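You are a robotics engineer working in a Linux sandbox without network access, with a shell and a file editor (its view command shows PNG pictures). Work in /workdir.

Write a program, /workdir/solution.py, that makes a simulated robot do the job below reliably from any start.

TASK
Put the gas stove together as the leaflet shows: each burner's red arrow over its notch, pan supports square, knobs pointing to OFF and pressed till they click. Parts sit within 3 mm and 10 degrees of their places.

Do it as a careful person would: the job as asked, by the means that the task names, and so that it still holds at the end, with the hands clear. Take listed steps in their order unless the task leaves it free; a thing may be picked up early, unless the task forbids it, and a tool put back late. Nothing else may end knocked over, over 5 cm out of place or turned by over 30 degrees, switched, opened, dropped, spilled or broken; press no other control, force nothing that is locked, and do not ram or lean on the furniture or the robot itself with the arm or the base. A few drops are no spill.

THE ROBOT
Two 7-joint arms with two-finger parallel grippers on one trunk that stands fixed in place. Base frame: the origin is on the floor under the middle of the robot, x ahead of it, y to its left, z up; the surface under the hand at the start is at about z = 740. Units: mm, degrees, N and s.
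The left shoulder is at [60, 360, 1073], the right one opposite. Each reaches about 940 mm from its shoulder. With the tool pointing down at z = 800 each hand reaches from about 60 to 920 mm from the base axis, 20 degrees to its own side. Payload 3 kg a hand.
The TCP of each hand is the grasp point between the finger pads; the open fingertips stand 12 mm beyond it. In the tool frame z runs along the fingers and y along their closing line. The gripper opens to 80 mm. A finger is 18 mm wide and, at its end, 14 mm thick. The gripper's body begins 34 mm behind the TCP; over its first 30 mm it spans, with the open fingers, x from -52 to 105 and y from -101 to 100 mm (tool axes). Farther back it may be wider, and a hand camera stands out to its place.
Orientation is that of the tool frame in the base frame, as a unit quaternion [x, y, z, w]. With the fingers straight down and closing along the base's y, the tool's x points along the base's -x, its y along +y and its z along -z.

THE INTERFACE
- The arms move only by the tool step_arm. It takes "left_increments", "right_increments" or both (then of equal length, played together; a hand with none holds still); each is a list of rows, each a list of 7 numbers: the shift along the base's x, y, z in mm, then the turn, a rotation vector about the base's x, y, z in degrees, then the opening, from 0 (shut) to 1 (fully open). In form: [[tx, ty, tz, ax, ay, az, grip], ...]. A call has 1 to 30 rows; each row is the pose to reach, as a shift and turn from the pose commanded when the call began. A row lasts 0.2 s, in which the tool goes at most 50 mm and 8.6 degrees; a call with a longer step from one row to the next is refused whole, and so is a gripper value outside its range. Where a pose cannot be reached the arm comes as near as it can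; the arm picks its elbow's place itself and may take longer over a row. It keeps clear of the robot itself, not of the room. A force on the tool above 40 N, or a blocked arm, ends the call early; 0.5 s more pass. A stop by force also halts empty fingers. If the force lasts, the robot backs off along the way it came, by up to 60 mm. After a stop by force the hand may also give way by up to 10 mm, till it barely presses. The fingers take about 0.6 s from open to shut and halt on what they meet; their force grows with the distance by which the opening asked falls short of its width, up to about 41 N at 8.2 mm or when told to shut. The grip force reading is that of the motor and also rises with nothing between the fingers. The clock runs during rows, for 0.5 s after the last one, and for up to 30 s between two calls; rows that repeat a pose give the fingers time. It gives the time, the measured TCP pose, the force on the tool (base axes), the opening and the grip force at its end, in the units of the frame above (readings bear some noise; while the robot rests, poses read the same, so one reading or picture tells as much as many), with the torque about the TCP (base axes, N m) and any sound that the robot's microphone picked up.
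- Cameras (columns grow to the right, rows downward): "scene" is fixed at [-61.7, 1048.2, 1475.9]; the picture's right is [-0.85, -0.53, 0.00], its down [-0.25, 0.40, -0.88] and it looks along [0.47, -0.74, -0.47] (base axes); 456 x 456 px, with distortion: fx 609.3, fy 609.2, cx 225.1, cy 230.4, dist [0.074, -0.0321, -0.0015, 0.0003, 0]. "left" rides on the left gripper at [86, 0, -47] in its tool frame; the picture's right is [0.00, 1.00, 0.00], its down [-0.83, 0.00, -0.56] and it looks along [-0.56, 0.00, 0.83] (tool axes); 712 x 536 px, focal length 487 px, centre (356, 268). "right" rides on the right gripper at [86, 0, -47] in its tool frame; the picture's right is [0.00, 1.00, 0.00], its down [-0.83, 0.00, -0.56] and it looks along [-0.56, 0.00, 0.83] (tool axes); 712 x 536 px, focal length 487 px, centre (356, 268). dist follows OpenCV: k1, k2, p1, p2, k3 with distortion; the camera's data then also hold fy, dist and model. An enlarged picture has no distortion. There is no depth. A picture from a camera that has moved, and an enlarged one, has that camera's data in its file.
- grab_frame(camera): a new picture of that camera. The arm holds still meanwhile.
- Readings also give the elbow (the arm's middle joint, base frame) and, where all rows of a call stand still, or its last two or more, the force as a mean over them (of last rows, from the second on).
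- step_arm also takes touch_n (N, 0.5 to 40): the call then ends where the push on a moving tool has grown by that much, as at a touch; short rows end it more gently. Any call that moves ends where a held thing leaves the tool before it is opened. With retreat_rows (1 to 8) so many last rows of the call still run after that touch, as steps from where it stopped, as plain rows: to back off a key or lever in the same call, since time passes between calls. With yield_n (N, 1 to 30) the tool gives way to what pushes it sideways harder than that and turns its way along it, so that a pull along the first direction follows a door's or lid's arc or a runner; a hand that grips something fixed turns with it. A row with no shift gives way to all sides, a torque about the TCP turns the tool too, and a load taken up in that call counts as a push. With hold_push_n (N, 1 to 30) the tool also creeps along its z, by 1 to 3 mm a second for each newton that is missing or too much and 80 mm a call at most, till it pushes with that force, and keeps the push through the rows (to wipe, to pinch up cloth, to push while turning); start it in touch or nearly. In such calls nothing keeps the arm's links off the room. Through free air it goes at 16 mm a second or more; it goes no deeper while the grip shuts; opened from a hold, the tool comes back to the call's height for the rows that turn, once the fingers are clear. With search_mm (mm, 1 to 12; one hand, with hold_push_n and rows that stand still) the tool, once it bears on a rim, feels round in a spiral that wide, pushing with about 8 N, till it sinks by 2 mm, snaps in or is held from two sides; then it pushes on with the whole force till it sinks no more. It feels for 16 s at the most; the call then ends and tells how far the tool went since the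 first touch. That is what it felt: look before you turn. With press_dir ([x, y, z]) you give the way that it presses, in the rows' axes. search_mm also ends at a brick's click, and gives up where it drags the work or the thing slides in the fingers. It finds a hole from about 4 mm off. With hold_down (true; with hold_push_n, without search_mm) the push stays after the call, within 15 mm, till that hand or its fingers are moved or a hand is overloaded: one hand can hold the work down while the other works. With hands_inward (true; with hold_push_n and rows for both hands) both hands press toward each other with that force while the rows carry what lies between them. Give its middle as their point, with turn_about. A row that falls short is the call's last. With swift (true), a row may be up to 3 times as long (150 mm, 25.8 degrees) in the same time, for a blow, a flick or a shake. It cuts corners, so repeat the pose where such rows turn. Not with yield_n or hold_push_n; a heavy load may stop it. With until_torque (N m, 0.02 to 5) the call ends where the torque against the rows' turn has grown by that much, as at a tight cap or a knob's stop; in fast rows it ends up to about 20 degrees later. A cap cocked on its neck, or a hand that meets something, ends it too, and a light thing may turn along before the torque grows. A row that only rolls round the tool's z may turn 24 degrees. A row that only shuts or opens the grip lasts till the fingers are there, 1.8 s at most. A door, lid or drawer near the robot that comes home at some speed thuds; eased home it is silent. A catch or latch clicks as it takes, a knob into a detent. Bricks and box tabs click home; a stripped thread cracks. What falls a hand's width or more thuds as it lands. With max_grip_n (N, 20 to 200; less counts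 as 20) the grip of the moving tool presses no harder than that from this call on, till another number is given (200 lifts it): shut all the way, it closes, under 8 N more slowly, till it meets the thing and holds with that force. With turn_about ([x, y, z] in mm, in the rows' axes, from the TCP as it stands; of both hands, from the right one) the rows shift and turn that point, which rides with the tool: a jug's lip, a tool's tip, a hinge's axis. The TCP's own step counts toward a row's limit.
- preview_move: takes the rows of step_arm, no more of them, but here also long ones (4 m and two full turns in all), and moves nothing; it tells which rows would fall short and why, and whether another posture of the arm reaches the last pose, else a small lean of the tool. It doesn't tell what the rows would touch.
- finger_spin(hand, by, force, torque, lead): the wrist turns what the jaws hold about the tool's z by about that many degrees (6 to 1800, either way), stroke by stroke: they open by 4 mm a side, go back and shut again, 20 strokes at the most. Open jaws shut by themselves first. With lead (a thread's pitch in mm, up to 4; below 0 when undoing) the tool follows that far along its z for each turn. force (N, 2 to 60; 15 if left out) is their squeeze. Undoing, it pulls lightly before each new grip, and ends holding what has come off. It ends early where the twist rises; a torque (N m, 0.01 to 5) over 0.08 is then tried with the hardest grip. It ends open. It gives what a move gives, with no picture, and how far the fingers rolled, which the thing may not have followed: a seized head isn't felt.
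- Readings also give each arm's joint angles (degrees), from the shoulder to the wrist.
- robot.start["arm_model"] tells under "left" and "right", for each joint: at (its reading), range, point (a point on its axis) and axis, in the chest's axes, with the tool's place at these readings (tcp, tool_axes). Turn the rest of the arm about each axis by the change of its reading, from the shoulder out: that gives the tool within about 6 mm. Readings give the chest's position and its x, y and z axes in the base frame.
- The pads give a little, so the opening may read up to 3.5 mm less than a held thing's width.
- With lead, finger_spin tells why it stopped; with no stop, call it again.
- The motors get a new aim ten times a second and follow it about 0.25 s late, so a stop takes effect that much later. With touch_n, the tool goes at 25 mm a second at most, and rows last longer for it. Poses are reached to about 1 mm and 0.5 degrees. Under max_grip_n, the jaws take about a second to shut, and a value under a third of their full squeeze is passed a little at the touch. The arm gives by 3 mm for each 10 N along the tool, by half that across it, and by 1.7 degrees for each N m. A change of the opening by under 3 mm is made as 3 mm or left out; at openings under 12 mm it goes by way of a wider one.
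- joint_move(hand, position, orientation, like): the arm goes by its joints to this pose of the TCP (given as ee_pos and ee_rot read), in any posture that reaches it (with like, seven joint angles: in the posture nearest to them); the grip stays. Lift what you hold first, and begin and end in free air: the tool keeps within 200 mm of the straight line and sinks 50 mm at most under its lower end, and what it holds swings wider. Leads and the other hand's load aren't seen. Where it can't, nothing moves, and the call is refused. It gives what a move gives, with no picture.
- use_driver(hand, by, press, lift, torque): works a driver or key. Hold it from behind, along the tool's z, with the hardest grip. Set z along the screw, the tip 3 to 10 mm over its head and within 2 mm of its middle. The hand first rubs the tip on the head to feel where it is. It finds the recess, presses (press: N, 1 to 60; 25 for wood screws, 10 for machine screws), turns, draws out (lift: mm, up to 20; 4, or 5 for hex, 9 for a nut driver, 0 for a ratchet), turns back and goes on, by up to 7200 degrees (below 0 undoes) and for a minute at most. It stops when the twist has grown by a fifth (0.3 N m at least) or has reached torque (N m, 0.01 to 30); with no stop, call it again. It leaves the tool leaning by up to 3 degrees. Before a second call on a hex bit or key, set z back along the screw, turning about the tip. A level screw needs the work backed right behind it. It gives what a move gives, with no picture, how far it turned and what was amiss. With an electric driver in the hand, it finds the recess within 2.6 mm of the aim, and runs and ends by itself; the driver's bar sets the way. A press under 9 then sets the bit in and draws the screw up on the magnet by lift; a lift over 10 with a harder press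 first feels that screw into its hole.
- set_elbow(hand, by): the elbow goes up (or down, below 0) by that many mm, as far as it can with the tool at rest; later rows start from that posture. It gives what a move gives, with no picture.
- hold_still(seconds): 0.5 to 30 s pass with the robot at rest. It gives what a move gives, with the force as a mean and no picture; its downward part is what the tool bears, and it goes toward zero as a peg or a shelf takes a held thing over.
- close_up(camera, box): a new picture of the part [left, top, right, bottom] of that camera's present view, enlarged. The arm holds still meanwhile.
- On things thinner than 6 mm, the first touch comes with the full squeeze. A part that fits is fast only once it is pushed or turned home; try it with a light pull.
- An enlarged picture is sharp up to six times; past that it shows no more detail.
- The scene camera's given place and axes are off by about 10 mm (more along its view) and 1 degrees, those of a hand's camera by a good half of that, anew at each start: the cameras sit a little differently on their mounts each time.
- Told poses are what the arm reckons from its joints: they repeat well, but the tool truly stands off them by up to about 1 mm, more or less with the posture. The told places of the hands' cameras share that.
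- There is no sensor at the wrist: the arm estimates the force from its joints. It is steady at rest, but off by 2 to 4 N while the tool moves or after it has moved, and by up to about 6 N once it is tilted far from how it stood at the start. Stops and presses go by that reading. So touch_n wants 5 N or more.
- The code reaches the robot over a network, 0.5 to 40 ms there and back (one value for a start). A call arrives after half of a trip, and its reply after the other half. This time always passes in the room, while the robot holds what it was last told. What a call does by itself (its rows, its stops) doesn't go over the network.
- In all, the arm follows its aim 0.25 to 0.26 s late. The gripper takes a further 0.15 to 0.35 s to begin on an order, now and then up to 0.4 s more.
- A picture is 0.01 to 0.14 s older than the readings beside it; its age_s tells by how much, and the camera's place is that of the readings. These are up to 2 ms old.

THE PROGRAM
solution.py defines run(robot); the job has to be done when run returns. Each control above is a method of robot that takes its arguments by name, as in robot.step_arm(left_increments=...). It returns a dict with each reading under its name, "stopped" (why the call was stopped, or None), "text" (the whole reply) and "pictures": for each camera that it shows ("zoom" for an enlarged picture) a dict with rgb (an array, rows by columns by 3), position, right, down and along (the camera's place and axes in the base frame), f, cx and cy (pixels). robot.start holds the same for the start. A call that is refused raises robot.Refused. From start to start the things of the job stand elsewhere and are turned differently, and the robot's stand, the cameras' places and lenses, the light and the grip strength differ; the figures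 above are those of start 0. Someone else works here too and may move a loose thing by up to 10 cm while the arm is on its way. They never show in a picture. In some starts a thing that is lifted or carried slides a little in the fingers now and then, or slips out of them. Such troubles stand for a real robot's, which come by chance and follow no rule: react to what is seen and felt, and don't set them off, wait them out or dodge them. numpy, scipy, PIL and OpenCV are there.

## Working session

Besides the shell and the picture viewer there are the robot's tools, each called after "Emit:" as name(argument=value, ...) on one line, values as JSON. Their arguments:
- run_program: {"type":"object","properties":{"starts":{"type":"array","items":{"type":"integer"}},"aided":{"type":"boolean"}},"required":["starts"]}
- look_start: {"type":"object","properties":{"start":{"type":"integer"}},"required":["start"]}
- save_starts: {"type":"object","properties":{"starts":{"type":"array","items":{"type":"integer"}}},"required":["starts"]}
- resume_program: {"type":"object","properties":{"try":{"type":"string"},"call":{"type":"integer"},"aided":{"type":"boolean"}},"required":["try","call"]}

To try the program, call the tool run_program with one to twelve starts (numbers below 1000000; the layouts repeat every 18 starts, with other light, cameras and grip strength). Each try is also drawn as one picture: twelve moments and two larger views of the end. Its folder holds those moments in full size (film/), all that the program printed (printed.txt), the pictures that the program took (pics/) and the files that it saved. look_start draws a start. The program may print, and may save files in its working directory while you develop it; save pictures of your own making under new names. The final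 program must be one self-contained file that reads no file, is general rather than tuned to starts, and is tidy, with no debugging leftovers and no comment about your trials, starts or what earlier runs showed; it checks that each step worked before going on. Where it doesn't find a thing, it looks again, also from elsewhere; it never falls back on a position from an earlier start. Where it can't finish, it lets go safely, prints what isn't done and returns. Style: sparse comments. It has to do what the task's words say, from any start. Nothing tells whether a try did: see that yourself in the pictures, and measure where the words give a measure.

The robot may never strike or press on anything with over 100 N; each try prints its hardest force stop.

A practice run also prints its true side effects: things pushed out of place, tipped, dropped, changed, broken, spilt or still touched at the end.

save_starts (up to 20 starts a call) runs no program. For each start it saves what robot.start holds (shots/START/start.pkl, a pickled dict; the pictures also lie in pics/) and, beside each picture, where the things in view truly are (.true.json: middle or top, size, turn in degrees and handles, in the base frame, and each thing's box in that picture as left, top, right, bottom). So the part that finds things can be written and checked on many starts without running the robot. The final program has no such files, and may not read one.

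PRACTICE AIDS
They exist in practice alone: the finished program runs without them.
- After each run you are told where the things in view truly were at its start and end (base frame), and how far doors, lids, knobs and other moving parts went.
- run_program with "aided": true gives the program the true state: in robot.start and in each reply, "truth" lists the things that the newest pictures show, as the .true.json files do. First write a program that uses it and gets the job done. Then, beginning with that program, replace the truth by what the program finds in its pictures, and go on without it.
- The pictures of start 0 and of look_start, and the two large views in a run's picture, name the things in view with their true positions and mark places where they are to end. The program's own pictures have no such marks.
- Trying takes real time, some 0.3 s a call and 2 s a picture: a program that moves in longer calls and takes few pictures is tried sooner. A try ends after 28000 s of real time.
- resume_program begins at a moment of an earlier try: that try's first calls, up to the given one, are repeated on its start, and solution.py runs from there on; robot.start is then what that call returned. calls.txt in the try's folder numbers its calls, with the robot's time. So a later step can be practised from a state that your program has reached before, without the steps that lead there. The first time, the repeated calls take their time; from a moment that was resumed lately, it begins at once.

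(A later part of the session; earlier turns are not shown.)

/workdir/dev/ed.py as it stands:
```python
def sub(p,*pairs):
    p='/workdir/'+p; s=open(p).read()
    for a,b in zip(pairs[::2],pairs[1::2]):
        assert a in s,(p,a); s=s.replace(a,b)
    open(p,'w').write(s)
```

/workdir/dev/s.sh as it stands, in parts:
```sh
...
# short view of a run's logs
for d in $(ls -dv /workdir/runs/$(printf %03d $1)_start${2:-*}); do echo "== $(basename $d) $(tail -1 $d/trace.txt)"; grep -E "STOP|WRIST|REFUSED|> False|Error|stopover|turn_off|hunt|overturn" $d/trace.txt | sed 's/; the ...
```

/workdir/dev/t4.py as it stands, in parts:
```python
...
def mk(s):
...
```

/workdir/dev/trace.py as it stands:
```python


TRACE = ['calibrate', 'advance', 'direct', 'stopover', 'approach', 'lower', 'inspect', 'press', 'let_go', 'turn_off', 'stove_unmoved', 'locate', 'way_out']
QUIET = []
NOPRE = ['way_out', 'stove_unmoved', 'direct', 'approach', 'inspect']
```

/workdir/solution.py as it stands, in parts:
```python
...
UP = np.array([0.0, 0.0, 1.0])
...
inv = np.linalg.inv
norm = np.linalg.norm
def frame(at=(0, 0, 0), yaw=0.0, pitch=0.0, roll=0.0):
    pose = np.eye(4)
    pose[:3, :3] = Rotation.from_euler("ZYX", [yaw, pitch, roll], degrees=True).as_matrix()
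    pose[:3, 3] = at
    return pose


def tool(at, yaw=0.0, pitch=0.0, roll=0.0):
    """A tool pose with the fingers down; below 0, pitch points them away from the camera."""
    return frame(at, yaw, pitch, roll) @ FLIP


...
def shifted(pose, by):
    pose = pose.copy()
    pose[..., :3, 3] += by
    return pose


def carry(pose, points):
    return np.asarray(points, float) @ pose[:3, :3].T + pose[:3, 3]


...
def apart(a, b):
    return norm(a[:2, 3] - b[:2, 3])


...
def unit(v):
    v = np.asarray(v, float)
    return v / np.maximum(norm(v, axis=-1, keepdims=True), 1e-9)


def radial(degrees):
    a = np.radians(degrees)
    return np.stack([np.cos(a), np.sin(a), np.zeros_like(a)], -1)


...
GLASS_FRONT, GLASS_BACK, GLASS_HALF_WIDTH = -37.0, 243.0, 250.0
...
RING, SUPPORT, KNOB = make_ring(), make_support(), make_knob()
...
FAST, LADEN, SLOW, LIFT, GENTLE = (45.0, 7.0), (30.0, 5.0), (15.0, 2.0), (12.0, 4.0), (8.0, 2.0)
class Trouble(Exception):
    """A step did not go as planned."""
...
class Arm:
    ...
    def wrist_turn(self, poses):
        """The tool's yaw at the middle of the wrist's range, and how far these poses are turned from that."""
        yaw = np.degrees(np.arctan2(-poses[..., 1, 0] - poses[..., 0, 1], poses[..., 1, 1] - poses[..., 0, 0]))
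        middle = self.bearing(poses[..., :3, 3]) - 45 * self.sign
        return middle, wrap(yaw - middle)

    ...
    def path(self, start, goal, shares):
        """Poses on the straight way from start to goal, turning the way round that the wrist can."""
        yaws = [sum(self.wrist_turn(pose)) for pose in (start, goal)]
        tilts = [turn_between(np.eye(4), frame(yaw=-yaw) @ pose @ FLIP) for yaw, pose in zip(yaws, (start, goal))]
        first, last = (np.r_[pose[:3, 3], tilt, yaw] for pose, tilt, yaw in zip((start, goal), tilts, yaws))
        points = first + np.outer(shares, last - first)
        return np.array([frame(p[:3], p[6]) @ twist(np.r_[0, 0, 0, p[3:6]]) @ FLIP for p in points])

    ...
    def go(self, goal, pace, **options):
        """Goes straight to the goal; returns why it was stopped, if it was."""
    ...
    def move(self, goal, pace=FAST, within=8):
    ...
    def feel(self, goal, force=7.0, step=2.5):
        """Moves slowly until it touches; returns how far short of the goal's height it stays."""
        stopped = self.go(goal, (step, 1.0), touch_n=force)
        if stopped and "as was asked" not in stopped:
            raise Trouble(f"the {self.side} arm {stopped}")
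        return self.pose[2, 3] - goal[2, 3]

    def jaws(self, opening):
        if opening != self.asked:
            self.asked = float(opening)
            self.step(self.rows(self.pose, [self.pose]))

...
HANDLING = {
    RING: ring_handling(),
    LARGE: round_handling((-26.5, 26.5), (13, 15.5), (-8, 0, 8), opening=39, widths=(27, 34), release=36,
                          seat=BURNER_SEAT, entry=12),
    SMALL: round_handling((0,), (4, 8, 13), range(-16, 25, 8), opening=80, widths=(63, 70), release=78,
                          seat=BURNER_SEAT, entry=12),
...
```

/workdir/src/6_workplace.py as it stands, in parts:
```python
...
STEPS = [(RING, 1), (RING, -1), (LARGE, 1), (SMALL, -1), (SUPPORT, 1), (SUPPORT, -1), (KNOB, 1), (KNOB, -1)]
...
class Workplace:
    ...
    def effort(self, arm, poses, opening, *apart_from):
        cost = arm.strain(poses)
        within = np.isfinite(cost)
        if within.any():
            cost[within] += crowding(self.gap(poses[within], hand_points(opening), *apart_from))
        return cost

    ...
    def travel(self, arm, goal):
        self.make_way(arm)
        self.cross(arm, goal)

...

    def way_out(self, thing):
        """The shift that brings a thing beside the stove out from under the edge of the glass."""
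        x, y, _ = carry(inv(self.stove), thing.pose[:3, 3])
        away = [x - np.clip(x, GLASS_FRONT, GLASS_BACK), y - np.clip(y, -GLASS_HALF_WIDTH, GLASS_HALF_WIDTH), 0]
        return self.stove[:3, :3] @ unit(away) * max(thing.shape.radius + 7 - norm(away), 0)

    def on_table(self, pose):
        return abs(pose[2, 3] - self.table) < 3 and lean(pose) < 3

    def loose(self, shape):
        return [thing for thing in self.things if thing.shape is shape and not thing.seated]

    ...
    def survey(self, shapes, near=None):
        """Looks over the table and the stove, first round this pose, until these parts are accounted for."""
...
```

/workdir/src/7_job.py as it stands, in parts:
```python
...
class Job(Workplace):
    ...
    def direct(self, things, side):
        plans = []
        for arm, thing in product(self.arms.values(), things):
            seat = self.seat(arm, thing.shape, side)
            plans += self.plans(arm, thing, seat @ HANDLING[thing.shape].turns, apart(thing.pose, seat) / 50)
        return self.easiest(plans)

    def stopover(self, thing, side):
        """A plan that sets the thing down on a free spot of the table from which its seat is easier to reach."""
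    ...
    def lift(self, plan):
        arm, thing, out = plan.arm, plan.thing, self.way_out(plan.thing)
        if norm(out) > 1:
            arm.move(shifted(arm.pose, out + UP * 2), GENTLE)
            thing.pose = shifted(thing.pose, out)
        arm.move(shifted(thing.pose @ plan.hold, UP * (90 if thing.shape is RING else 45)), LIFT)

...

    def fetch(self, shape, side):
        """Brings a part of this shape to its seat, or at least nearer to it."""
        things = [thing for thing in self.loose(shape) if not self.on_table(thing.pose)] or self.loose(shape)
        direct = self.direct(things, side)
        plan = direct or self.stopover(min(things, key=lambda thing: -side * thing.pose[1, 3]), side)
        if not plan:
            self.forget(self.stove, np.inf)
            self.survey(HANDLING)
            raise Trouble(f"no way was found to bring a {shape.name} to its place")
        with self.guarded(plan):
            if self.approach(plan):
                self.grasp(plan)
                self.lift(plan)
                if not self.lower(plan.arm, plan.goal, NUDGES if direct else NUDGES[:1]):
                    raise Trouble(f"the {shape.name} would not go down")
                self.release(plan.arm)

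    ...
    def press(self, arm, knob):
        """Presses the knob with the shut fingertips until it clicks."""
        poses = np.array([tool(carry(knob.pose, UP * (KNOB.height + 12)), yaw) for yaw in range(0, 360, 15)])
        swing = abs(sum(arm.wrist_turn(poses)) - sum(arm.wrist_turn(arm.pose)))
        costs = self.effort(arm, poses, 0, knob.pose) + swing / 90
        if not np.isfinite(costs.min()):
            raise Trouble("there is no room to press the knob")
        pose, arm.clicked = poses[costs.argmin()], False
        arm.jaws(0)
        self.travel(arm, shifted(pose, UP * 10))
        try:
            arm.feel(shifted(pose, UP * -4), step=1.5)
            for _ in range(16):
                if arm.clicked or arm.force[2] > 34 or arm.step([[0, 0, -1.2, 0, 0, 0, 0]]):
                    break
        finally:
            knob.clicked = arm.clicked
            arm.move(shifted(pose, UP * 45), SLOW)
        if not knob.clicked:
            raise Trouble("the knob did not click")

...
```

Emit:
run_program(starts=[3006,3007,3008,3009,3010,3011,3012,3013,3014,3015,3016,3017])

```text
start 3006: the program ran to its end; ended at 545 s after 432 calls; force stops 0; side effects: none; picture: runs/047_start3006/film.png
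truly, at the start (base frame, mm): burner drip ring middle [537.0, 312.0, 746.0], turned 48.0 degrees; large brass burner middle [421.0, 36.0, 754.0], turned -175.0 degrees; pan support middle [802.0, 285.0, 765.0], turned 158.0 degrees; burner drip ring middle [501.0, -533.0, 746.0], turned 46.0 degrees; small brass burner middle [429.0, -334.0, 754.0], turned -79.0 degrees; pan support middle [806.0, -512.0, 765.0], turned -77.0 degrees; gas knob middle [445.0, -168.0, 752.0], turned 60.0 degrees; gas knob middle [466.0, -80.0, 752.0], turned 124.0 degrees; gas stove middle [652.0, -150.0, 784.0], turned -90.0 degrees
truly, at the end (base frame, mm): burner drip ring middle [673.0, -23.0, 814.0], turned 48.0 degrees; large brass burner middle [673.0, -21.0, 830.0], turned -90.0 degrees; pan support middle [673.0, -21.0, 836.0], turned -180.0 degrees; burner drip ring middle [673.0, -277.0, 814.0], turned 48.0 degrees; small brass burner middle [673.0, -278.0, 830.0], turned -90.0 degrees; pan support middle [673.0, -279.0, 836.0], turned -90.0 degrees; gas knob middle [545.0, -183.0, 822.0], turned -90.0 degrees; gas knob middle [545.0, -117.0, 822.0], turned -91.0 degrees; gas stove middle [652.0, -150.0, 784.0], turned -90.0 degrees

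start 3007: the program ran to its end; ended at 540 s after 432 calls; force stops 0; side effects: none; picture: runs/047_start3007/film.png
truly, at the start (base frame, mm): burner drip ring middle [525.0, 309.0, 746.0], turned -37.0 degrees; large brass burner middle [422.0, 55.0, 754.0], turned -11.0 degrees; pan support middle [782.0, 279.0, 765.0], turned 140.0 degrees; burner drip ring middle [508.0, -593.0, 746.0], turned 124.0 degrees; small brass burner middle [415.0, -329.0, 754.0], turned 65.0 degrees; pan support middle [777.0, -509.0, 765.0], turned -146.0 degrees; gas knob middle [399.0, -224.0, 752.0], turned 22.0 degrees; gas knob middle [439.0, -64.0, 752.0], turned -32.0 degrees; gas stove middle [652.0, -100.0, 784.0], turned -90.0 degrees
truly, at the end (base frame, mm): burner drip ring middle [673.0, 27.0, 814.0], turned -38.0 degrees; large brass burner middle [672.0, 27.0, 830.0], turned -90.0 degrees; pan support middle [673.0, 27.0, 836.0], turned -180.0 degrees; burner drip ring middle [673.0, -228.0, 814.0], turned 126.0 degrees; small brass burner middle [673.0, -227.0, 830.0], turned -90.0 degrees; pan support middle [673.0, -228.0, 836.0], turned -180.0 degrees; gas knob middle [545.0, -67.0, 822.0], turned -91.0 degrees; gas knob middle [545.0, -133.0, 822.0], turned -91.0 degrees; gas stove middle [652.0, -100.0, 784.0], turned -90.0 degrees

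start 3008: the program ran to its end; ended at 529 s after 431 calls; force stops 0; side effects: none; picture: runs/047_start3008/film.png
truly, at the start (base frame, mm): burner drip ring middle [506.0, 205.0, 746.0], turned -89.0 degrees; large brass burner middle [449.0, -61.0, 754.0], turned -162.0 degrees; pan support middle [773.0, 219.0, 765.0], turned -21.0 degrees; burner drip ring middle [628.0, -639.0, 746.0], turned -87.0 degrees; small brass burner middle [479.0, -381.0, 754.0], turned -126.0 degrees; pan support middle [921.0, -599.0, 765.0], turned -91.0 degrees; gas knob middle [460.0, -257.0, 752.0], turned -104.0 degrees; gas knob middle [636.0, -510.0, 752.0], turned -36.0 degrees; gas stove middle [702.0, -200.0, 784.0], turned -90.0 degrees
truly, at the end (base frame, mm): burner drip ring middle [722.0, -73.0, 814.0], turned -59.0 degrees; large brass burner middle [724.0, -72.0, 830.0], turned -90.0 degrees; pan support middle [723.0, -72.0, 836.0], turned 0.0 degrees; burner drip ring middle [722.0, -328.0, 814.0], turned -87.0 degrees; small brass burner middle [723.0, -328.0, 830.0], turned -90.0 degrees; pan support middle [724.0, -328.0, 836.0], turned 0.0 degrees; gas knob middle [595.0, -167.0, 822.0], turned -91.0 degrees; gas knob middle [595.0, -233.0, 822.0], turned -91.0 degrees; gas stove middle [702.0, -200.0, 784.0], turned -90.0 degrees

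start 3009: the program ran to its end; ended at 766 s after 610 calls; force stops 0; side effects: none; picture: runs/047_start3009/film.png
truly, at the start (base frame, mm): burner drip ring middle [572.0, 285.0, 746.0], turned 123.0 degrees; large brass burner middle [497.0, 61.0, 754.0], turned -161.0 degrees; pan support middle [864.0, 332.0, 765.0], turned 76.0 degrees; burner drip ring middle [590.0, -600.0, 746.0], turned 89.0 degrees; small brass burner middle [467.0, -257.0, 754.0], turned 167.0 degrees; pan support middle [845.0, -483.0, 765.0], turned -133.0 degrees; gas knob middle [550.0, -133.0, 752.0], turned 173.0 degrees; gas knob middle [559.0, -225.0, 752.0], turned -8.0 degrees; gas stove middle [752.0, -100.0, 784.0], turned -90.0 degrees
truly, at the end (base frame, mm): burner drip ring middle [773.0, 28.0, 814.0], turned 123.0 degrees; large brass burner middle [774.0, 28.0, 830.0], turned -91.0 degrees; pan support middle [864.0, 332.0, 765.0], turned 76.0 degrees; burner drip ring middle [773.0, -228.0, 814.0], turned 90.0 degrees; small brass burner middle [563.0, -217.0, 754.0], turned -165.0 degrees; pan support middle [845.0, -483.0, 765.0], turned -133.0 degrees; gas knob middle [550.0, -133.0, 752.0], turned 173.0 degrees; gas knob middle [578.0, -160.0, 752.0], turned 1.0 degrees; gas stove middle [752.0, -100.0, 784.0], turned -90.0 degrees
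small burner: it slipped from the right hand
small burner: no way was found to bring a small burner to its place
small burner: no way was found to bring a small burner to its place
small burner: no way was found to bring a small burner to its place
small burner: no way was found to bring a small burner to its place
small burner: no way was found to bring a small burner to its place
small burner: no way was found to bring a small burner to its place
small burner: no way was found to bring a small burner to its place
small burner: no way was found to bring a small burner to its place
small burner: no way was found to bring a small burner to its place
small burner: no way was found to bring a small burner to its place
small burner: no way was found to bring a small burner to its place
small burner: no way was found to bring a small burner to its place
small burner: no way was found to bring a small burner to its place
small burner: no way was found to bring a small burner to its place
small burner: no way was found to bring a small burner to its place
a small burner could not be fitted
not done: the right small burner
not done: the left pan support
not done: the right pan support
not done: the left knob
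not done: the right knob

start 3010: the program ran to its end; ended at 564 s after 468 calls; force stops 0; side effects: none; picture: runs/047_start3010/film.png
truly, at the start (base frame, mm): burner drip ring middle [586.0, 213.0, 746.0], turned 167.0 degrees; large brass burner middle [470.0, -25.0, 754.0], turned -125.0 degrees; pan support middle [795.0, 161.0, 765.0], turned 13.0 degrees; burner drip ring middle [501.0, -648.0, 746.0], turned -14.0 degrees; small brass burner middle [497.0, -411.0, 754.0], turned -9.0 degrees; pan support middle [727.0, -666.0, 765.0], turned 90.0 degrees; gas knob middle [468.0, -148.0, 752.0], turned 42.0 degrees; gas knob middle [499.0, -330.0, 752.0], turned -133.0 degrees; gas stove middle [702.0, -200.0, 784.0], turned -90.0 degrees
truly, at the end (base frame, mm): burner drip ring middle [723.0, -73.0, 814.0], turned 167.0 degrees; large brass burner middle [724.0, -72.0, 830.0], turned -90.0 degrees; pan support middle [724.0, -72.0, 836.0], turned 0.0 degrees; burner drip ring middle [723.0, -328.0, 814.0], turned -15.0 degrees; small brass burner middle [724.0, -328.0, 830.0], turned -90.0 degrees; pan support middle [723.0, -328.0, 836.0], turned 90.0 degrees; gas knob middle [595.0, -167.0, 822.0], turned -89.0 degrees; gas knob middle [595.0, -233.0, 822.0], turned -89.0 degrees; gas stove middle [702.0, -200.0, 784.0], turned -90.0 degrees
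small burner: it slipped from the right hand
pan support: it slipped from the right hand

start 3011: the program ran to its end; ended at 546 s after 441 calls; force stops 0; side effects: none; picture: runs/047_start3011/film.png
truly, at the start (base frame, mm): burner drip ring middle [498.0, 258.0, 746.0], turned -71.0 degrees; large brass burner middle [427.0, 50.0, 754.0], turned -52.0 degrees; pan support middle [735.0, 217.0, 765.0], turned -113.0 degrees; burner drip ring middle [495.0, -585.0, 746.0], turned -93.0 degrees; small brass burner middle [443.0, -368.0, 754.0], turned -173.0 degrees; pan support middle [726.0, -578.0, 765.0], turned 148.0 degrees; gas knob middle [427.0, -162.0, 752.0], turned 121.0 degrees; gas knob middle [454.0, -278.0, 752.0], turned 55.0 degrees; gas stove middle [652.0, -150.0, 784.0], turned -90.0 degrees
truly, at the end (base frame, mm): burner drip ring middle [673.0, -23.0, 814.0], turned -57.0 degrees; large brass burner middle [673.0, -23.0, 830.0], turned -90.0 degrees; pan support middle [672.0, -22.0, 836.0], turned -90.0 degrees; burner drip ring middle [673.0, -278.0, 814.0], turned -94.0 degrees; small brass burner middle [673.0, -277.0, 830.0], turned -90.0 degrees; pan support middle [673.0, -280.0, 836.0], turned 180.0 degrees; gas knob middle [545.0, -117.0, 822.0], turned -92.0 degrees; gas knob middle [545.0, -183.0, 822.0], turned -88.0 degrees; gas stove middle [652.0, -150.0, 784.0], turned -90.0 degrees

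start 3012: the program ran to its end; ended at 526 s after 417 calls; force stops 0; side effects: none; picture: runs/047_start3012/film.png
truly, at the start (base frame, mm): burner drip ring middle [511.0, 311.0, 746.0], turned -78.0 degrees; large brass burner middle [485.0, 108.0, 754.0], turned -57.0 degrees; pan support middle [746.0, 304.0, 765.0], turned -120.0 degrees; burner drip ring middle [532.0, -543.0, 746.0], turned -36.0 degrees; small brass burner middle [477.0, -305.0, 754.0], turned 111.0 degrees; pan support middle [753.0, -551.0, 765.0], turned -3.0 degrees; gas knob middle [476.0, -8.0, 752.0], turned 142.0 degrees; gas knob middle [476.0, -116.0, 752.0], turned 105.0 degrees; gas stove middle [702.0, -100.0, 784.0], turned -90.0 degrees
truly, at the end (base frame, mm): burner drip ring middle [723.0, 27.0, 814.0], turned -49.0 degrees; large brass burner middle [723.0, 27.0, 830.0], turned -90.0 degrees; pan support middle [723.0, 28.0, 836.0], turned -90.0 degrees; burner drip ring middle [722.0, -228.0, 814.0], turned -37.0 degrees; small brass burner middle [723.0, -229.0, 830.0], turned -90.0 degrees; pan support middle [722.0, -228.0, 836.0], turned 0.0 degrees; gas knob middle [595.0, -133.0, 822.0], turned -92.0 degrees; gas knob middle [595.0, -67.0, 822.0], turned -91.0 degrees; gas stove middle [702.0, -100.0, 784.0], turned -90.0 degrees

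start 3013: the program ran to its end; ended at 525 s after 426 calls; force stops 0; side effects: none; picture: runs/047_start3013/film.png
truly, at the start (base frame, mm): burner drip ring middle [492.0, 236.0, 746.0], turned 93.0 degrees; large brass burner middle [472.0, 39.0, 754.0], turned -141.0 degrees; pan support middle [725.0, 233.0, 765.0], turned -33.0 degrees; burner drip ring middle [522.0, -645.0, 746.0], turned -90.0 degrees; small brass burner middle [486.0, -440.0, 754.0], turned -36.0 degrees; pan support middle [855.0, -658.0, 765.0], turned -69.0 degrees; gas knob middle [469.0, -184.0, 752.0], turned 177.0 degrees; gas knob middle [497.0, -115.0, 752.0], turned 179.0 degrees; gas stove middle [702.0, -200.0, 784.0], turned -90.0 degrees
truly, at the end (base frame, mm): burner drip ring middle [723.0, -72.0, 814.0], turned 63.0 degrees; large brass burner middle [724.0, -72.0, 830.0], turned -90.0 degrees; pan support middle [722.0, -73.0, 836.0], turned 0.0 degrees; burner drip ring middle [724.0, -328.0, 814.0], turned -89.0 degrees; small brass burner middle [723.0, -328.0, 830.0], turned -90.0 degrees; pan support middle [724.0, -329.0, 836.0], turned 0.0 degrees; gas knob middle [595.0, -167.0, 822.0], turned -91.0 degrees; gas knob middle [595.0, -233.0, 822.0], turned -89.0 degrees; gas stove middle [702.0, -200.0, 784.0], turned -90.0 degrees

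start 3014: the program ran to its end; ended at 554 s after 446 calls; force stops 0; side effects: none; picture: runs/047_start3014/film.png
truly, at the start (base frame, mm): burner drip ring middle [522.0, 249.0, 746.0], turned -175.0 degrees; large brass burner middle [429.0, 11.0, 754.0], turned -79.0 degrees; pan support middle [860.0, 219.0, 765.0], turned -17.0 degrees; burner drip ring middle [443.0, -523.0, 746.0], turned -90.0 degrees; small brass burner middle [455.0, -274.0, 754.0], turned -173.0 degrees; pan support middle [664.0, -612.0, 765.0], turned 82.0 degrees; gas knob middle [373.0, -165.0, 752.0], turned 126.0 degrees; gas knob middle [441.0, -155.0, 752.0], turned 73.0 degrees; gas stove middle [652.0, -150.0, 784.0], turned -90.0 degrees
truly, at the end (base frame, mm): burner drip ring middle [673.0, -23.0, 814.0], turned -175.0 degrees; large brass burner middle [674.0, -22.0, 830.0], turned -90.0 degrees; pan support middle [673.0, -23.0, 836.0], turned 0.0 degrees; burner drip ring middle [672.0, -278.0, 814.0], turned -105.0 degrees; small brass burner middle [673.0, -279.0, 830.0], turned -90.0 degrees; pan support middle [673.0, -280.0, 836.0], turned 90.0 degrees; gas knob middle [545.0, -117.0, 822.0], turned -89.0 degrees; gas knob middle [545.0, -183.0, 822.0], turned -89.0 degrees; gas stove middle [652.0, -150.0, 784.0], turned -90.0 degrees
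pan support: it slipped from the right hand

start 3015: the program ran to its end; ended at 523 s after 425 calls; force stops 0; side effects: none; picture: runs/047_start3015/film.png
truly, at the start (base frame, mm): burner drip ring middle [566.0, 303.0, 746.0], turned -79.0 degrees; large brass burner middle [514.0, 91.0, 754.0], turned 52.0 degrees; pan support middle [784.0, 274.0, 765.0], turned 59.0 degrees; burner drip ring middle [673.0, -520.0, 746.0], turned -64.0 degrees; small brass burner middle [513.0, -300.0, 754.0], turned 171.0 degrees; pan support middle [912.0, -546.0, 765.0], turned 24.0 degrees; gas knob middle [557.0, -158.0, 752.0], turned 27.0 degrees; gas knob middle [522.0, -54.0, 752.0], turned 66.0 degrees; gas stove middle [752.0, -100.0, 784.0], turned -90.0 degrees
truly, at the end (base frame, mm): burner drip ring middle [773.0, 27.0, 814.0], turned -79.0 degrees; large brass burner middle [774.0, 27.0, 830.0], turned -89.0 degrees; pan support middle [773.0, 28.0, 836.0], turned 90.0 degrees; burner drip ring middle [773.0, -228.0, 814.0], turned -62.0 degrees; small brass burner middle [773.0, -228.0, 830.0], turned -90.0 degrees; pan support middle [774.0, -228.0, 836.0], turned 90.0 degrees; gas knob middle [645.0, -133.0, 822.0], turned -90.0 degrees; gas knob middle [645.0, -67.0, 822.0], turned -89.0 degrees; gas stove middle [752.0, -100.0, 784.0], turned -90.0 degrees

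start 3016: the program ran to its end; ended at 589 s after 465 calls; force stops 0; side effects: none; picture: runs/047_start3016/film.png
truly, at the start (base frame, mm): burner drip ring middle [495.0, 322.0, 746.0], turned -134.0 degrees; large brass burner middle [392.0, 49.0, 754.0], turned 47.0 degrees; pan support middle [727.0, 225.0, 765.0], turned -14.0 degrees; burner drip ring middle [465.0, -542.0, 746.0], turned -103.0 degrees; small brass burner middle [429.0, -360.0, 754.0], turned -143.0 degrees; pan support middle [687.0, -531.0, 765.0], turned -79.0 degrees; gas knob middle [418.0, -46.0, 752.0], turned -87.0 degrees; gas knob middle [459.0, -268.0, 752.0], turned -126.0 degrees; gas stove middle [652.0, -150.0, 784.0], turned -90.0 degrees; stove leaflet middle [942.0, -141.0, 873.0], turned -87.0 degrees
truly, at the end (base frame, mm): burner drip ring middle [673.0, -23.0, 814.0], turned -105.0 degrees; large brass burner middle [674.0, -22.0, 830.0], turned -90.0 degrees; pan support middle [673.0, -21.0, 836.0], turned 0.0 degrees; burner drip ring middle [673.0, -278.0, 814.0], turned -102.0 degrees; small brass burner middle [674.0, -278.0, 830.0], turned -90.0 degrees; pan support middle [674.0, -279.0, 836.0], turned -90.0 degrees; gas knob middle [545.0, -117.0, 822.0], turned -90.0 degrees; gas knob middle [545.0, -183.0, 822.0], turned -89.0 degrees; gas stove middle [652.0, -150.0, 784.0], turned -90.0 degrees; stove leaflet middle [942.0, -141.0, 873.0], turned -87.0 degrees
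drip ring: it slipped from the right hand
pan support: it slipped from the right hand

start 3017: the program ran to its end; ended at 549 s after 435 calls; force stops 0; side effects: none; picture: runs/047_start3017/film.png
truly, at the start (base frame, mm): burner drip ring middle [535.0, 251.0, 746.0], turned -63.0 degrees; large brass burner middle [385.0, 57.0, 754.0], turned -114.0 degrees; pan support middle [790.0, 291.0, 765.0], turned -117.0 degrees; burner drip ring middle [506.0, -635.0, 746.0], turned 70.0 degrees; small brass burner middle [456.0, -337.0, 754.0], turned -1.0 degrees; pan support middle [732.0, -550.0, 765.0], turned 26.0 degrees; gas knob middle [411.0, -97.0, 752.0], turned -141.0 degrees; gas knob middle [430.0, -191.0, 752.0], turned -147.0 degrees; gas stove middle [652.0, -150.0, 784.0], turned -90.0 degrees
truly, at the end (base frame, mm): burner drip ring middle [673.0, -23.0, 814.0], turned -62.0 degrees; large brass burner middle [673.0, -22.0, 830.0], turned -90.0 degrees; pan support middle [673.0, -23.0, 836.0], turned -90.0 degrees; burner drip ring middle [672.0, -277.0, 814.0], turned 70.0 degrees; small brass burner middle [674.0, -278.0, 830.0], turned -92.0 degrees; pan support middle [672.0, -279.0, 836.0], turned 0.0 degrees; gas knob middle [545.0, -117.0, 822.0], turned -91.0 degrees; gas knob middle [545.0, -183.0, 822.0], turned -89.0 degrees; gas stove middle [652.0, -150.0, 784.0], turned -90.0 degrees
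```

```bash
cd /workdir && ls runs/047_start3009/pics | grep png | sed -n 45,70p | tr '\n' ' '; cat dev/t9.py; cat dev/lib.py | head -60
```

```text
245_right.png 250_right.png 254_right.png 258_right.png 263_right.png 268_left.png 273_left.png 278_right.png 282_right.png 287_right.png 291_right.png 296_left.png 301_left.png 306_right.png 310_right.png 315_right.png 319_right.png 324_left.png 328_left.png 334_right.png 338_right.png 342_right.png 347_right.png 352_left.png 356_left.png 361_right.png from t8 import *
for seed in map(int,sys.argv[1:]):
    job,items=gen(seed); out=play(job); sh=SUPPORT if 'support' in out[-1] else KNOB
    for th in job.loose(sh):
        print(seed,desc(th.pose),desc(inv(job.stove)@th.pose))
        how=HANDLING[sh]; picks=th.pose@how.grasps
        for a in job.arms.values():
            s=a.strain(picks); g=job.gap(picks,hand_points(how.opening),th.pose)
            o=np.argsort(np.where(np.isfinite(s),s,99)+np.maximum(8-g,0))[:5]
            print('  ',a.side,[(ypr(picks[i]),round(float(s[i]),1),round(float(g[i]))) for i in o])
import pickle,time,glob,os,sys,json
exec(''.join(open(f).read() for f in sorted(glob.glob('/workdir/src/[1-9]_*.py'))))
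np.set_printoptions(precision=2,suppress=True,linewidth=160)
def oldview(n,mount,opening=80):
    d=pickle.load(open(n+'.pkl','rb')); v=View(d['pic'],mount,np.eye(4),opening)
    M=np.eye(4); M[:3,:3]=np.array([[0,1,0],[-.8268,0,-.5624],[-.5624,0,.8268]]).T; M[:3,3]=[86,0,-47]
    v.tool=v.told@inv(M); return v
def draw(view,items,crop=False,text=''):
    im=np.clip(255*(view.rgb/255)**.7,0,255).astype(np.uint8).copy()
    for shape,pose in items:
        t=shape.table; e=carry(inv(pose),view.pose[:3,3])-t[:,:3]
        a,b=((t[:,k:k+3]*e).sum(1)>0 for k in(6,9)); t=t[np.where(t[:,17]>0,a^b,a|b)]
        P=carry(pose,t[:,:3]); P=P[view.sees(P,[(shape,pose)])]
        for u in view.project(P): cv2.circle(im,tuple(np.round(u*16).astype(int)),18,(0,255,0),-1,cv2.LINE_AA,4)
    cv2.putText(im,text,(4,im.shape[0]-8),0,.7,(255,255,0),2)
    return im
def tile(ims,cols,out,sc=.55):
    ims=[cv2.resize(i,None,fx=sc,fy=sc,interpolation=cv2.INTER_AREA) for i in ims]
    while len(ims)%cols: ims.append(np.zeros_like(ims[0]))
    cv2.imwrite(out,np.vstack([np.hstack(ims[i:i+cols]) for i in range(0,len(ims),cols)])[...,::-1])
def desc(p): return '[%.1f %.1f %.1f] yaw %.1f lean %.1f'%(*p[:3,3],heading(p),lean(p))

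SH={s.name:s for s in (RING,SUPPORT,LARGE,SMALL,KNOB)}
class Log:
    def __init__(s,run):
        s.dir=glob.glob('/workdir/runs/%03d_start%s'%(int(str(run).split('.')[0]),str(run).split('.')[1] if '.' in str(run) else '*'))[0]; s.d=pickle.load(open(s.dir+'/log.pkl','rb'))
        fs=[f for f in sorted(glob.glob(s.dir+'/pics/*.png'),key=lambda f:int(os.path.basename(f).split('_')[0])) if not os.path.basename(f).startswith('000') and ('left' in f or 'right' in f)]
        s.v={v['id']:(v,f) for v,f in zip(s.d['views'],fs)}; s.fits=s.d['fits']
    def view(s,i):
        v,f=s.v[i]; w=View(dict(v['pic'],rgb=cv2.imread(f)[...,::-1]),v['mount'],v['tool'],v['opening'],v.get('stove')); w.id=i; w.truth=v['truth']; return w
    def show(s,ids,out='/workdir/dev/a.png',cols=3,sc=.7,least=.4):
        ims=[]
        for i in ids:
            it=[(SH[f['shape']],f['pose']) for f in s.fits if i in f['views'] and f['shape'] in SH and f['score']>least]
            ims.append(draw(s.view(i),it,text=str(i)))
        tile(ims,min(cols,len(ims)),out,sc)
```

View /workdir/runs/047_start3009/film.png

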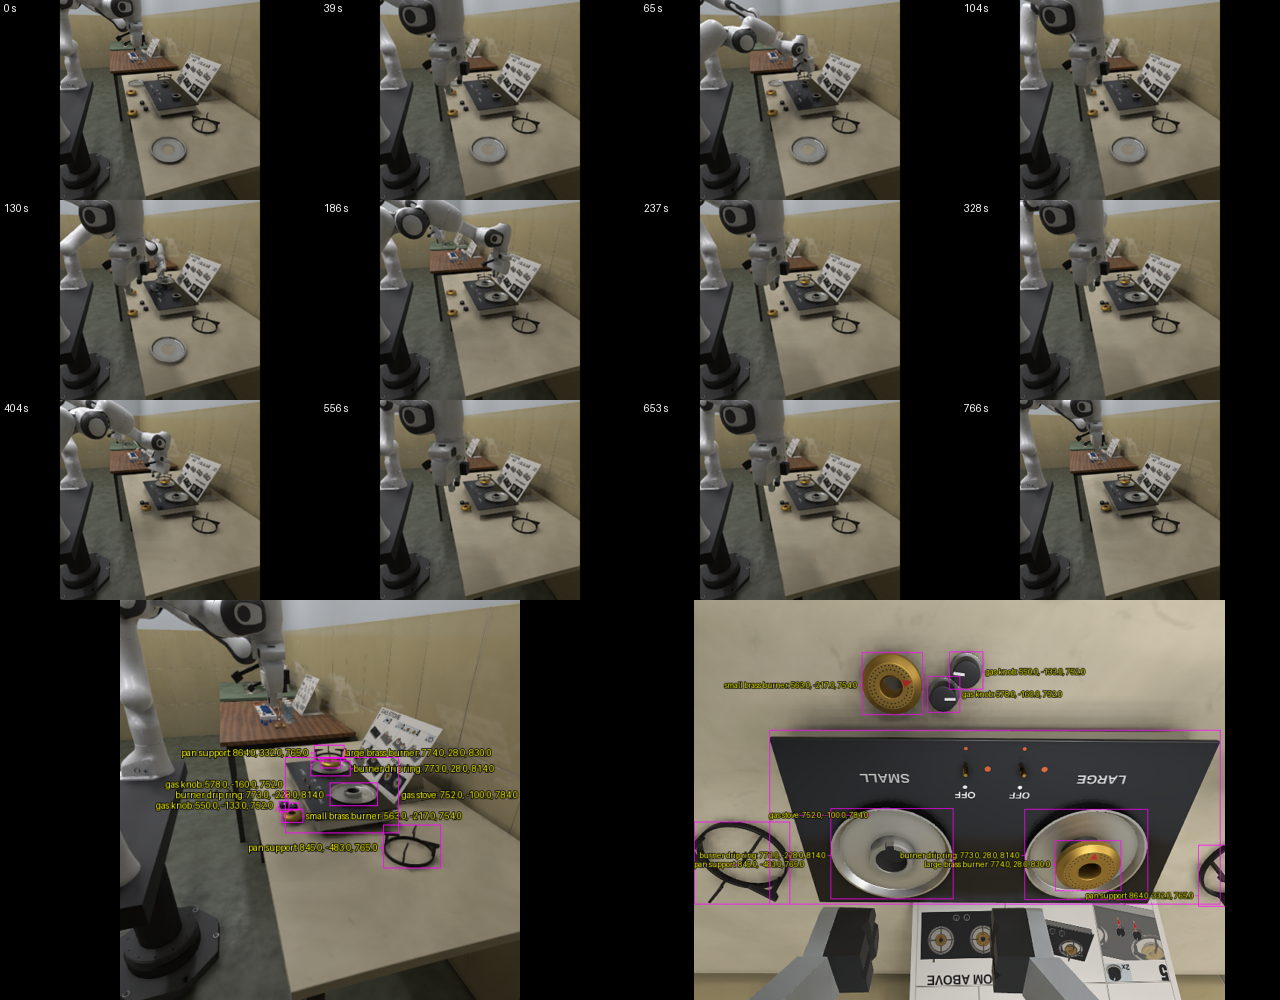

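```bash
cd /workdir && cat runs/0{25,26,27,28,29,30,33,34,37,43,44,46,47}_*/printed.txt 2>/dev/null | grep slipped | sed 's/ from.*//' | sort | uniq -c; ls -d runs/0{25,26,27,28,29,30,33,34,37,43,44,46,47}_* | wc -l; cat dev/t4.py dev/t8.py; grep -h -B1 "left the tool" runs/0{25,26,27,28,29,30,37,43,44,46}_*/trace.txt | grep -v '^--' | sed 's/; the commanded pose is now the measured one//; s/the held thing left the tool/SLIP/' | cut -c1-130 | head -70
```

```text
     11 drip ring: it slipped
      1 knob: it slipped
      9 large burner: it slipped
      8 pan support: it slipped
      5 small burner: it slipped
99
from lib import *
# the planner on the true layouts
class R: pass
KEY={RING:('ring',0),SUPPORT:('support',0),LARGE:('large',-90),SMALL:('small',-90),KNOB:('knob',90)}
def mk(s):
    r=R(); r.start=pickle.load(open('../shots/%d/start.pkl'%s,'rb')); job=Job(r); T={}
    for f in glob.glob('../shots/%d/pics/*.true.json'%s):
        for t in json.load(open(f))['things']: T[(t['name'],tuple(t['centre']))]=t
    st=[t for t in T.values() if t['name']=='gas stove'][0]; job.stove=frame([st['centre'][0]-107,st['centre'][1],808])
    job.make_way=lambda a:None
    for a in job.arms.values():
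        a.stove=job.stove; a.sockets={k:job.stove@frame([128,k*128,0]) for k in(1,-1)}; a.reaches=lambda g:True
    for sh,(k,off) in KEY.items():
        for t in T.values():
            if k in t['name']: job.things.append(Thing(sh,frame([*t['centre'][:2],740],t['yaw']+off)))
    return job
def ypr(v): return '%.0f/%.0f'%tuple(Rotation.from_matrix((v@FLIP)[:3,:3]).as_euler('ZYX',degrees=True)[:2])
def play(job):
    out=[]
    for sh,side in STEPS:
        for k in range(4):
            p=d=job.direct(job.loose(sh),side)
            if not p: p=job.stopover(min(job.loose(sh),key=lambda t:-side*t.pose[1,3]),side)
            if not p: out.append('FAIL '+sh.name); return out
            out.append('%s%s%s %.1f %s>%s'%('' if d else 'STOPOVER ',sh.name.split()[-1][0],p.arm.side[0].upper(),p.cost,ypr(p.pick),ypr(p.goal@p.hold))+' z%.0f'%p.grasp[2,3]+(' skid%.0f'%np.degrees(np.arctan2(*(p.pick-p.thing.pose)[1::-1,3])) if sh is LARGE else '')); p.thing.pose=p.goal
            if d: p.thing.seated=True; break
        else: out.append('FAIL loop '+sh.name); return out
    return out
if __name__=='__main__':
  for s in range(18):
    job=mk(s); t0=time.time(); out=play(job)
    print(s,'%.0fs'%(time.time()-t0),' | '.join(out[2:4]+out[6:]))
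from t4 import *
import multiprocessing as mp
J=[mk(s) for s in range(18)]
def rel(j):
    out={}
    for sh in KEY:
        out[sh]=sorted([carry(inv(j.stove),t.pose[:3,3])[:2] for t in j.things if t.shape is sh],key=lambda p:p[1])
    return out
REL=[rel(j) for j in J]
def ok(sh,p,items):
    x,y=p
    if x<-193+sh.radius*.8 or abs(y)>620 or x>330: return False
    if beyond(np.array(max(GLASS_FRONT-x,x-GLASS_BACK)),np.array(abs(y)-250))<sh.radius+8: return False
    return all(norm(p-q)>sh.radius+s.radius+10 for s,q in items)
def gen(seed):
    rng=np.random.default_rng(seed); job=mk(int(rng.integers(18))); items=[]
    for sh in KEY:
        for k in range(len(REL[0][sh])):
            for _ in range(200):
                p=REL[rng.integers(18)][sh][k]+rng.uniform(-15,15,2)
                if ok(sh,p,items): break
            items.append((sh,p))
    i=rng.integers(8); sh,p0=items[i]
    for _ in range(200):
        p=p0+radial(rng.uniform(0,360))[:2]*rng.uniform(50,100)
        if ok(sh,p,items[:i]+items[i+1:]): items[i]=(sh,p); break
    job.things=[Thing(sh,job.stove@frame([*p,-68],rng.uniform(-180,180))) for sh,p in items]
    return job,items
def one(seed):
    job,items=gen(seed); out=play(job)
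    return seed,job.stove[:2,3],out,[(s.name.split()[-1][0],p.round().tolist()) for s,p in items]
if __name__=='__main__':
    R=mp.Pool(2).map(one,range(int(sys.argv[1]),int(sys.argv[2])))
    print('stopovers',sum(any('STOP' in o for o in r[2]) for r in R))
    for r in R:
        if 'FAIL' in r[2][-1]: print(r[0],r[1],len(r[2]),r[2][-2:],r[3])
 122 100   shut 6.4 24.6
 123 101   STOP stopped in row 7 (left hand): SLIP [547.0, 347.9, 809.4] 0.0 80.0 11
 198 159   shut 6.4 24.1
 200 160   STOP stopped in row 10 (right hand): SLIP [504.5, -604.9, 841.4] 10.8 0.0 11
 179 135   lower right [723.4 -327.8 808.4 y0.1 l0.0] ..
 182 137    STOP stopped in row 9 (right hand): SLIP [653.1, -493.4, 861.5] 80.1 0.0 13
 395 303   shut 4.4 37.7
 396 304   STOP stopped in row 6 (right hand): SLIP [877.4, -598.4, 830.7] 22.3 0.0 6
 257 209   shut 67.3 30.3
 259 210   STOP stopped in row 6 (right hand): SLIP [478.3, -305.6, 801.6] 36.3 21.8 6
 384 311   shut 4.1 30.3
 385 312   STOP stopped in row 6 (left hand): SLIP [706.8, 326.0, 830.1] 0.0 78.1 6
 206 165   shut 31.3 29.7
 208 166   STOP stopped in row 6 (left hand): SLIP [492.8, 133.7, 809.0] 0.0 11.5 6
 118  99   shut 6.2 34.9
 120 100   STOP stopped in row 5 (left hand): SLIP [564.2, 376.2, 787.6] 0.0 80.1 11
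 130 105   shut 7.4 30.1
 131 106   STOP stopped in row 7 (right hand): SLIP [445.4, 268.9, 806.2] 79.9 0.0 11
 177 137   shut 6.0 42.5
 179 138   STOP stopped in row 10 (right hand): SLIP [535.7, -792.9, 837.2] 79.9 0.0 11
 214 171   shut 30.0 43.2
 216 172   STOP stopped in row 6 (right hand): SLIP [437.6, -1.8, 811.0] 79.9 0.0 6
 440 342   lower left [545.3 -217.0 811.3 y-0.1 l0.0] ..
 442 343    STOP stopped in row 3 (left hand): SLIP [411.4, -210.2, 836.3] 0.0 22.1 3
 366 280   shut 4.3 41.8
 368 281   STOP stopped in row 5 (left hand): SLIP [760.7, 300.1, 829.0] 0.0 77.8 6
 466 353   shut 4.3 41.0
 468 354   STOP stopped in row 6 (right hand): SLIP [763.2, -522.6, 832.3] 22.3 0.0 6
 775 609   shut 6.2 24.2
 778 610   STOP stopped in row 11 (left hand): SLIP [751.3, 104.7, 920.1] 0.0 10.8 11
 306 243   way_out -> [0. 0. 0.]
 308 244   STOP stopped in row 6 (left hand): SLIP [751.5, 340.3, 832.0] 0.0 78.0 6
 159 133   way_out -> [-0. -0.  0.]
 161 134   STOP stopped in row 10 (right hand): SLIP [519.5, -605.6, 832.9] 10.5 0.0 11
 226 181   lower left [773.1 27.8 816.1 y180.0 l0.0] ..
 227 182    STOP stopped in row 4 (left hand): SLIP [522.4, 67.0, 857.4] 0.0 10.8 4
 263 206   way_out -> [-0.  0.  0.]
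 264 207   STOP stopped in row 6 (left hand): SLIP [546.2, 3.6, 810.2] 0.0 10.8 6
 230 184   way_out -> [-0. -0.  0.]
 232 185   STOP stopped in row 6 (right hand): SLIP [468.5, -52.5, 809.4] 10.6 0.0 6
 250 204   way_out -> [-0.  0.  0.]
 252 205   STOP stopped in row 6 (right hand): SLIP [455.2, -273.4, 802.9] 36.0 18.3 6
 277 227   WRIST right [40.1, 29.6, -33.2, 153.8, -40.0, -19.4, 53.4]
 279 228   STOP stopped in row 6 (right hand): SLIP [467.5, -269.9, 804.3] 36.0 57.6 6grep: runs/025_*/trace.txt: No such file or directory
```

```bash
cd /workdir && cp solution.py old/final_7f5c11d4.py && cp -r src old/src_7f5c11d4 && python3 - <<'EOF'
import sys; sys.path.insert(0,'dev')
from ed import sub
sub('src/6_workplace.py',
'''    def way_out(self, thing):
        """The shift that brings a thing beside the stove out from under the edge of the glass."""
        x, y, _ = carry(inv(self.stove), thing.pose[:3, 3])
        away = [x - np.clip(x, GLASS_FRONT, GLASS_BACK), y - np.clip(y, -GLASS_HALF_WIDTH, GLASS_HALF_WIDTH), 0]
        return self.stove[:3, :3] @ unit(away) * max(thing.shape.radius + 7 - norm(away), 0)
''','''    def off_glass(self, pose):
        """The level way to this pose from the nearest point of the glass."""
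        x, y, _ = carry(inv(self.stove), pose[:3, 3])
        away = [x - np.clip(x, GLASS_FRONT, GLASS_BACK), y - np.clip(y, -GLASS_HALF_WIDTH, GLASS_HALF_WIDTH), 0]
        return self.stove[:3, :3] @ away

    def leeway(self, thing, shift):
        """How far the thing, so shifted, is from the stove and the other parts."""
        pose = shifted(thing.pose, shift)
        gaps = [apart(pose, other.pose) - other.shape.radius for other in self.things if other is not thing]
        return min([norm(self.off_glass(pose)), *gaps]) - thing.shape.radius

    def way_to_room(self, thing):
        """A straight way over the table, not towards its edge, by which the thing gains room; None if there is none."""
        before, farthest = self.leeway(thing, 0), max(norm(self.off_glass(thing.pose)), 90)
        ways = [radial(angle) * length for angle, length in product(range(0, 360, 15), (20, 40, 60, 80))]
        ways = [way for way in ways if norm(self.off_glass(shifted(thing.pose, way))) < farthest + 1
                and min(self.leeway(thing, way * share) for share in np.arange(0.1, 1, 0.1)) > min(before, 8) - 3
                and min(self.leeway(thing, way), 45) > before + 10]
        return max(ways, key=lambda way: min(self.leeway(thing, way), 45) - norm(way) / 10, default=None)
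''')
sub('src/7_job.py',
'''        arm, thing, out = plan.arm, plan.thing, self.way_out(plan.thing)
        if norm(out) > 1:
''','''        """Lifts the grasped part, drawing it out first if it reaches under the edge of the glass."""
        arm, thing, away = plan.arm, plan.thing, self.off_glass(plan.thing.pose)
        out = unit(away) * max(thing.shape.radius + 7 - norm(away), 0)
        if norm(out) > 1:
''',
'''    def fetch(self, shape, side):
''','''    def touch_top(self, arm, thing, way=(0, 0, 0)):
        """Sets the shut fingertips on the thing, so turned that they have room to go on this way; returns their pose."""
        poses = np.array([tool(carry(thing.pose, UP * (thing.shape.height + 12)), yaw) for yaw in range(0, 360, 15)])
        swing = abs(sum(arm.wrist_turn(poses)) - sum(arm.wrist_turn(arm.pose)))
        costs = np.maximum(*(self.effort(arm, each, 0, thing.pose) for each in (poses, shifted(poses, way)))) + swing / 90
        if not np.isfinite(costs.min()):
            raise Trouble(f"there is no room over the {thing.shape.name}")
        pose = poses[costs.argmin()]
        arm.jaws(0)
        self.travel(arm, shifted(pose, UP * 10))
        arm.feel(shifted(pose, UP * -4), step=1.5)
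        return pose

    def make_room(self, wanted):
        """Slides a part that is hemmed in, or else one of its neighbours, to a freer spot."""
        for thing in sorted(self.things, key=lambda thing: apart(thing.pose, wanted.pose)):
            near = apart(thing.pose, wanted.pose) < wanted.shape.radius + 110
            way = self.way_to_room(thing) if near and thing.shape.radius < 50 and self.on_table(thing.pose) else None
            if way is None:
                continue
            arm = min(self.arms.values(), key=lambda arm: abs(norm(thing.pose[:2, 3] - arm.shoulder[:2]) - 550))
            with suppress(Trouble):
                self.touch_top(arm, thing, way)
                arm.go(shifted(arm.pose, way), (4, 1), hold_push_n=8)
                thing.pose = shifted(thing.pose, way)
                arm.move(shifted(arm.pose, UP * 45), SLOW)
                return

    def fetch(self, shape, side):
''',
'''            self.survey(HANDLING)
            raise Trouble(f"no way''','''            self.survey(HANDLING)
            for thing in self.loose(shape):
                self.make_room(thing)
            raise Trouble(f"no way''',
'''        poses = np.array([tool(carry(knob.pose, UP * (KNOB.height + 12)), yaw) for yaw in range(0, 360, 15)])
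        swing = abs(sum(arm.wrist_turn(poses)) - sum(arm.wrist_turn(arm.pose)))
        costs = self.effort(arm, poses, 0, knob.pose) + swing / 90
        if not np.isfinite(costs.min()):
            raise Trouble("there is no room to press the knob")
        pose, arm.clicked = poses[costs.argmin()], False
        arm.jaws(0)
        self.travel(arm, shifted(pose, UP * 10))
        try:
            arm.feel(shifted(pose, UP * -4), step=1.5)
            for _ in range(16):
''','''        arm.clicked = False
        try:
            self.touch_top(arm, knob)
            for _ in range(16):
''',
'''            arm.move(shifted(pose, UP * 45), SLOW)
        if not knob''','''            arm.move(shifted(arm.pose, UP * 50), SLOW)
        if not knob''',
'''so turned that they have room to go on this way; returns their pose."""''','''so turned that they have room to go on this way."""''',
'''        arm.feel(shifted(pose, UP * -4), step=1.5)
        return pose
''','''        arm.feel(shifted(pose, UP * -4), step=1.5)
''',
'''        costs = np.maximum(*(self.effort(arm, each, 0, thing.pose) for each in (poses, shifted(poses, way)))) + swing / 90
''','''        costs = sum(self.effort(arm, each, 0, thing.pose) for each in (poses, shifted(poses, way))) + swing / 45
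''')
EOF
sed -i "s/'way_out'\]/'way_to_room', 'touch_top']/; s/NOPRE = \['way_out', /NOPRE = [/" dev/trace.py
cat > dev/t10.py <<'EOF'
from t8 import *
def huddle(seed):
    rng=np.random.default_rng(seed); job=mk(int(rng.integers(18)))
    small=[t for t in job.things if t.shape.radius<50]; rng.shuffle(small)
    small=small[:int(rng.integers(2,5))]
    rest=[t for t in job.things if t not in small]; c=rng.uniform(-230,230)
    for t in small:
        for k in range(2000):
            p=job.stove@frame([GLASS_FRONT-t.shape.radius+rng.uniform(-45-k/30,8),c+rng.uniform(-1,1)*(35+k/8),-68],rng.uniform(-180,180))
            if all(apart(p,o.pose)>t.shape.radius+o.shape.radius for o in rest): break
        t.pose=p; rest.append(t)
    return job
def play2(job):
    out=[]
    job.travel=lambda a,g:None
    for a in job.arms.values():
        a.jaws=a.feel=a.move=lambda *x,**k:None
        a.go=lambda *x,**k:out.append('slide')
    for sh,side in STEPS:
        for k in range(9):
            p=d=job.direct(job.loose(sh),side)
            if not p: p=job.stopover(min(job.loose(sh),key=lambda t:-side*t.pose[1,3]),side)
            if not p:
                n=len(out)
                for t in job.loose(sh): job.make_room(t)
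                if n==len(out): return out+['FAIL '+sh.name]
                continue
            p.thing.pose=p.goal
            if d: p.thing.seated=True; break
            out.append('stop')
        else: return out+['FAIL loop '+sh.name]
    return out+['ok']
def two(seed):
    job=huddle(seed); out=play2(job)
    return seed,job.stove[:2,3],out,[(t.shape.name.split()[0],carry(inv(job.stove),t.pose[:3,3])[:2].round().tolist()) for t in job.things if not t.seated and t.shape.radius<50]
if __name__=='__main__':
    R=mp.Pool(2).map(two,range(int(sys.argv[1]),int(sys.argv[2])))
    print('with slides',sum('slide' in r[2] for r in R),'of',len(R),[r[2].count('slide') for r in R])
    for r in R:
        if 'FAIL' in r[2][-1]: print(*r)
EOF
cd dev && time OMP_NUM_THREADS=1 timeout 560 python3 t10.py 0 40
```

```text
with slides 11 of 40 [0, 0, 1, 0, 1, 0, 2, 0, 0, 0, 2, 0, 0, 0, 0, 0, 0, 0, 0, 0, 0, 0, 1, 0, 0, 0, 0, 1, 1, 0, 1, 0, 1, 0, 0, 0, 1, 0, 0, 1]
2 [ 545. -200.] ['slide', 'FAIL knob'] [('knob', [-50.0, -208.0])]
5 [ 595. -200.] ['FAIL knob'] [('knob', [-50.0, -70.0])]
7 [ 545. -150.] ['FAIL knob'] [('knob', [-52.0, -139.0])]
9 [ 595. -200.] ['FAIL knob'] [('knob', [-53.0, 95.0])]
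11 [ 595. -200.] ['FAIL knob'] [('knob', [-48.0, -220.0])]
13 [ 545. -250.] ['FAIL knob'] [('knob', [-52.0, -77.0])]
14 [ 595. -200.] ['FAIL knob'] [('knob', [-50.0, 116.0])]
17 [ 595. -150.] ['FAIL knob'] [('knob', [-51.0, -68.0])]
26 [ 545. -200.] ['FAIL knob'] [('knob', [-50.0, 46.0])]
27 [ 545. -150.] ['slide', 'FAIL knob'] [('knob', [-50.0, -114.0])]
28 [ 545. -150.] ['slide', 'FAIL knob'] [('knob', [-51.0, -213.0])]
33 [ 545. -200.] ['FAIL knob'] [('knob', [-49.0, -167.0]), ('knob', [-51.0, -72.0])]
35 [ 545. -100.] ['FAIL knob'] [('knob', [-53.0, 227.0]), ('knob', [-53.0, 176.0])]
39 [ 545. -150.] ['slide', 'FAIL knob'] [('knob', [-50.0, -114.0])]
real	1m28.344s
user	2m22.425s
sys	0m9.798s
```

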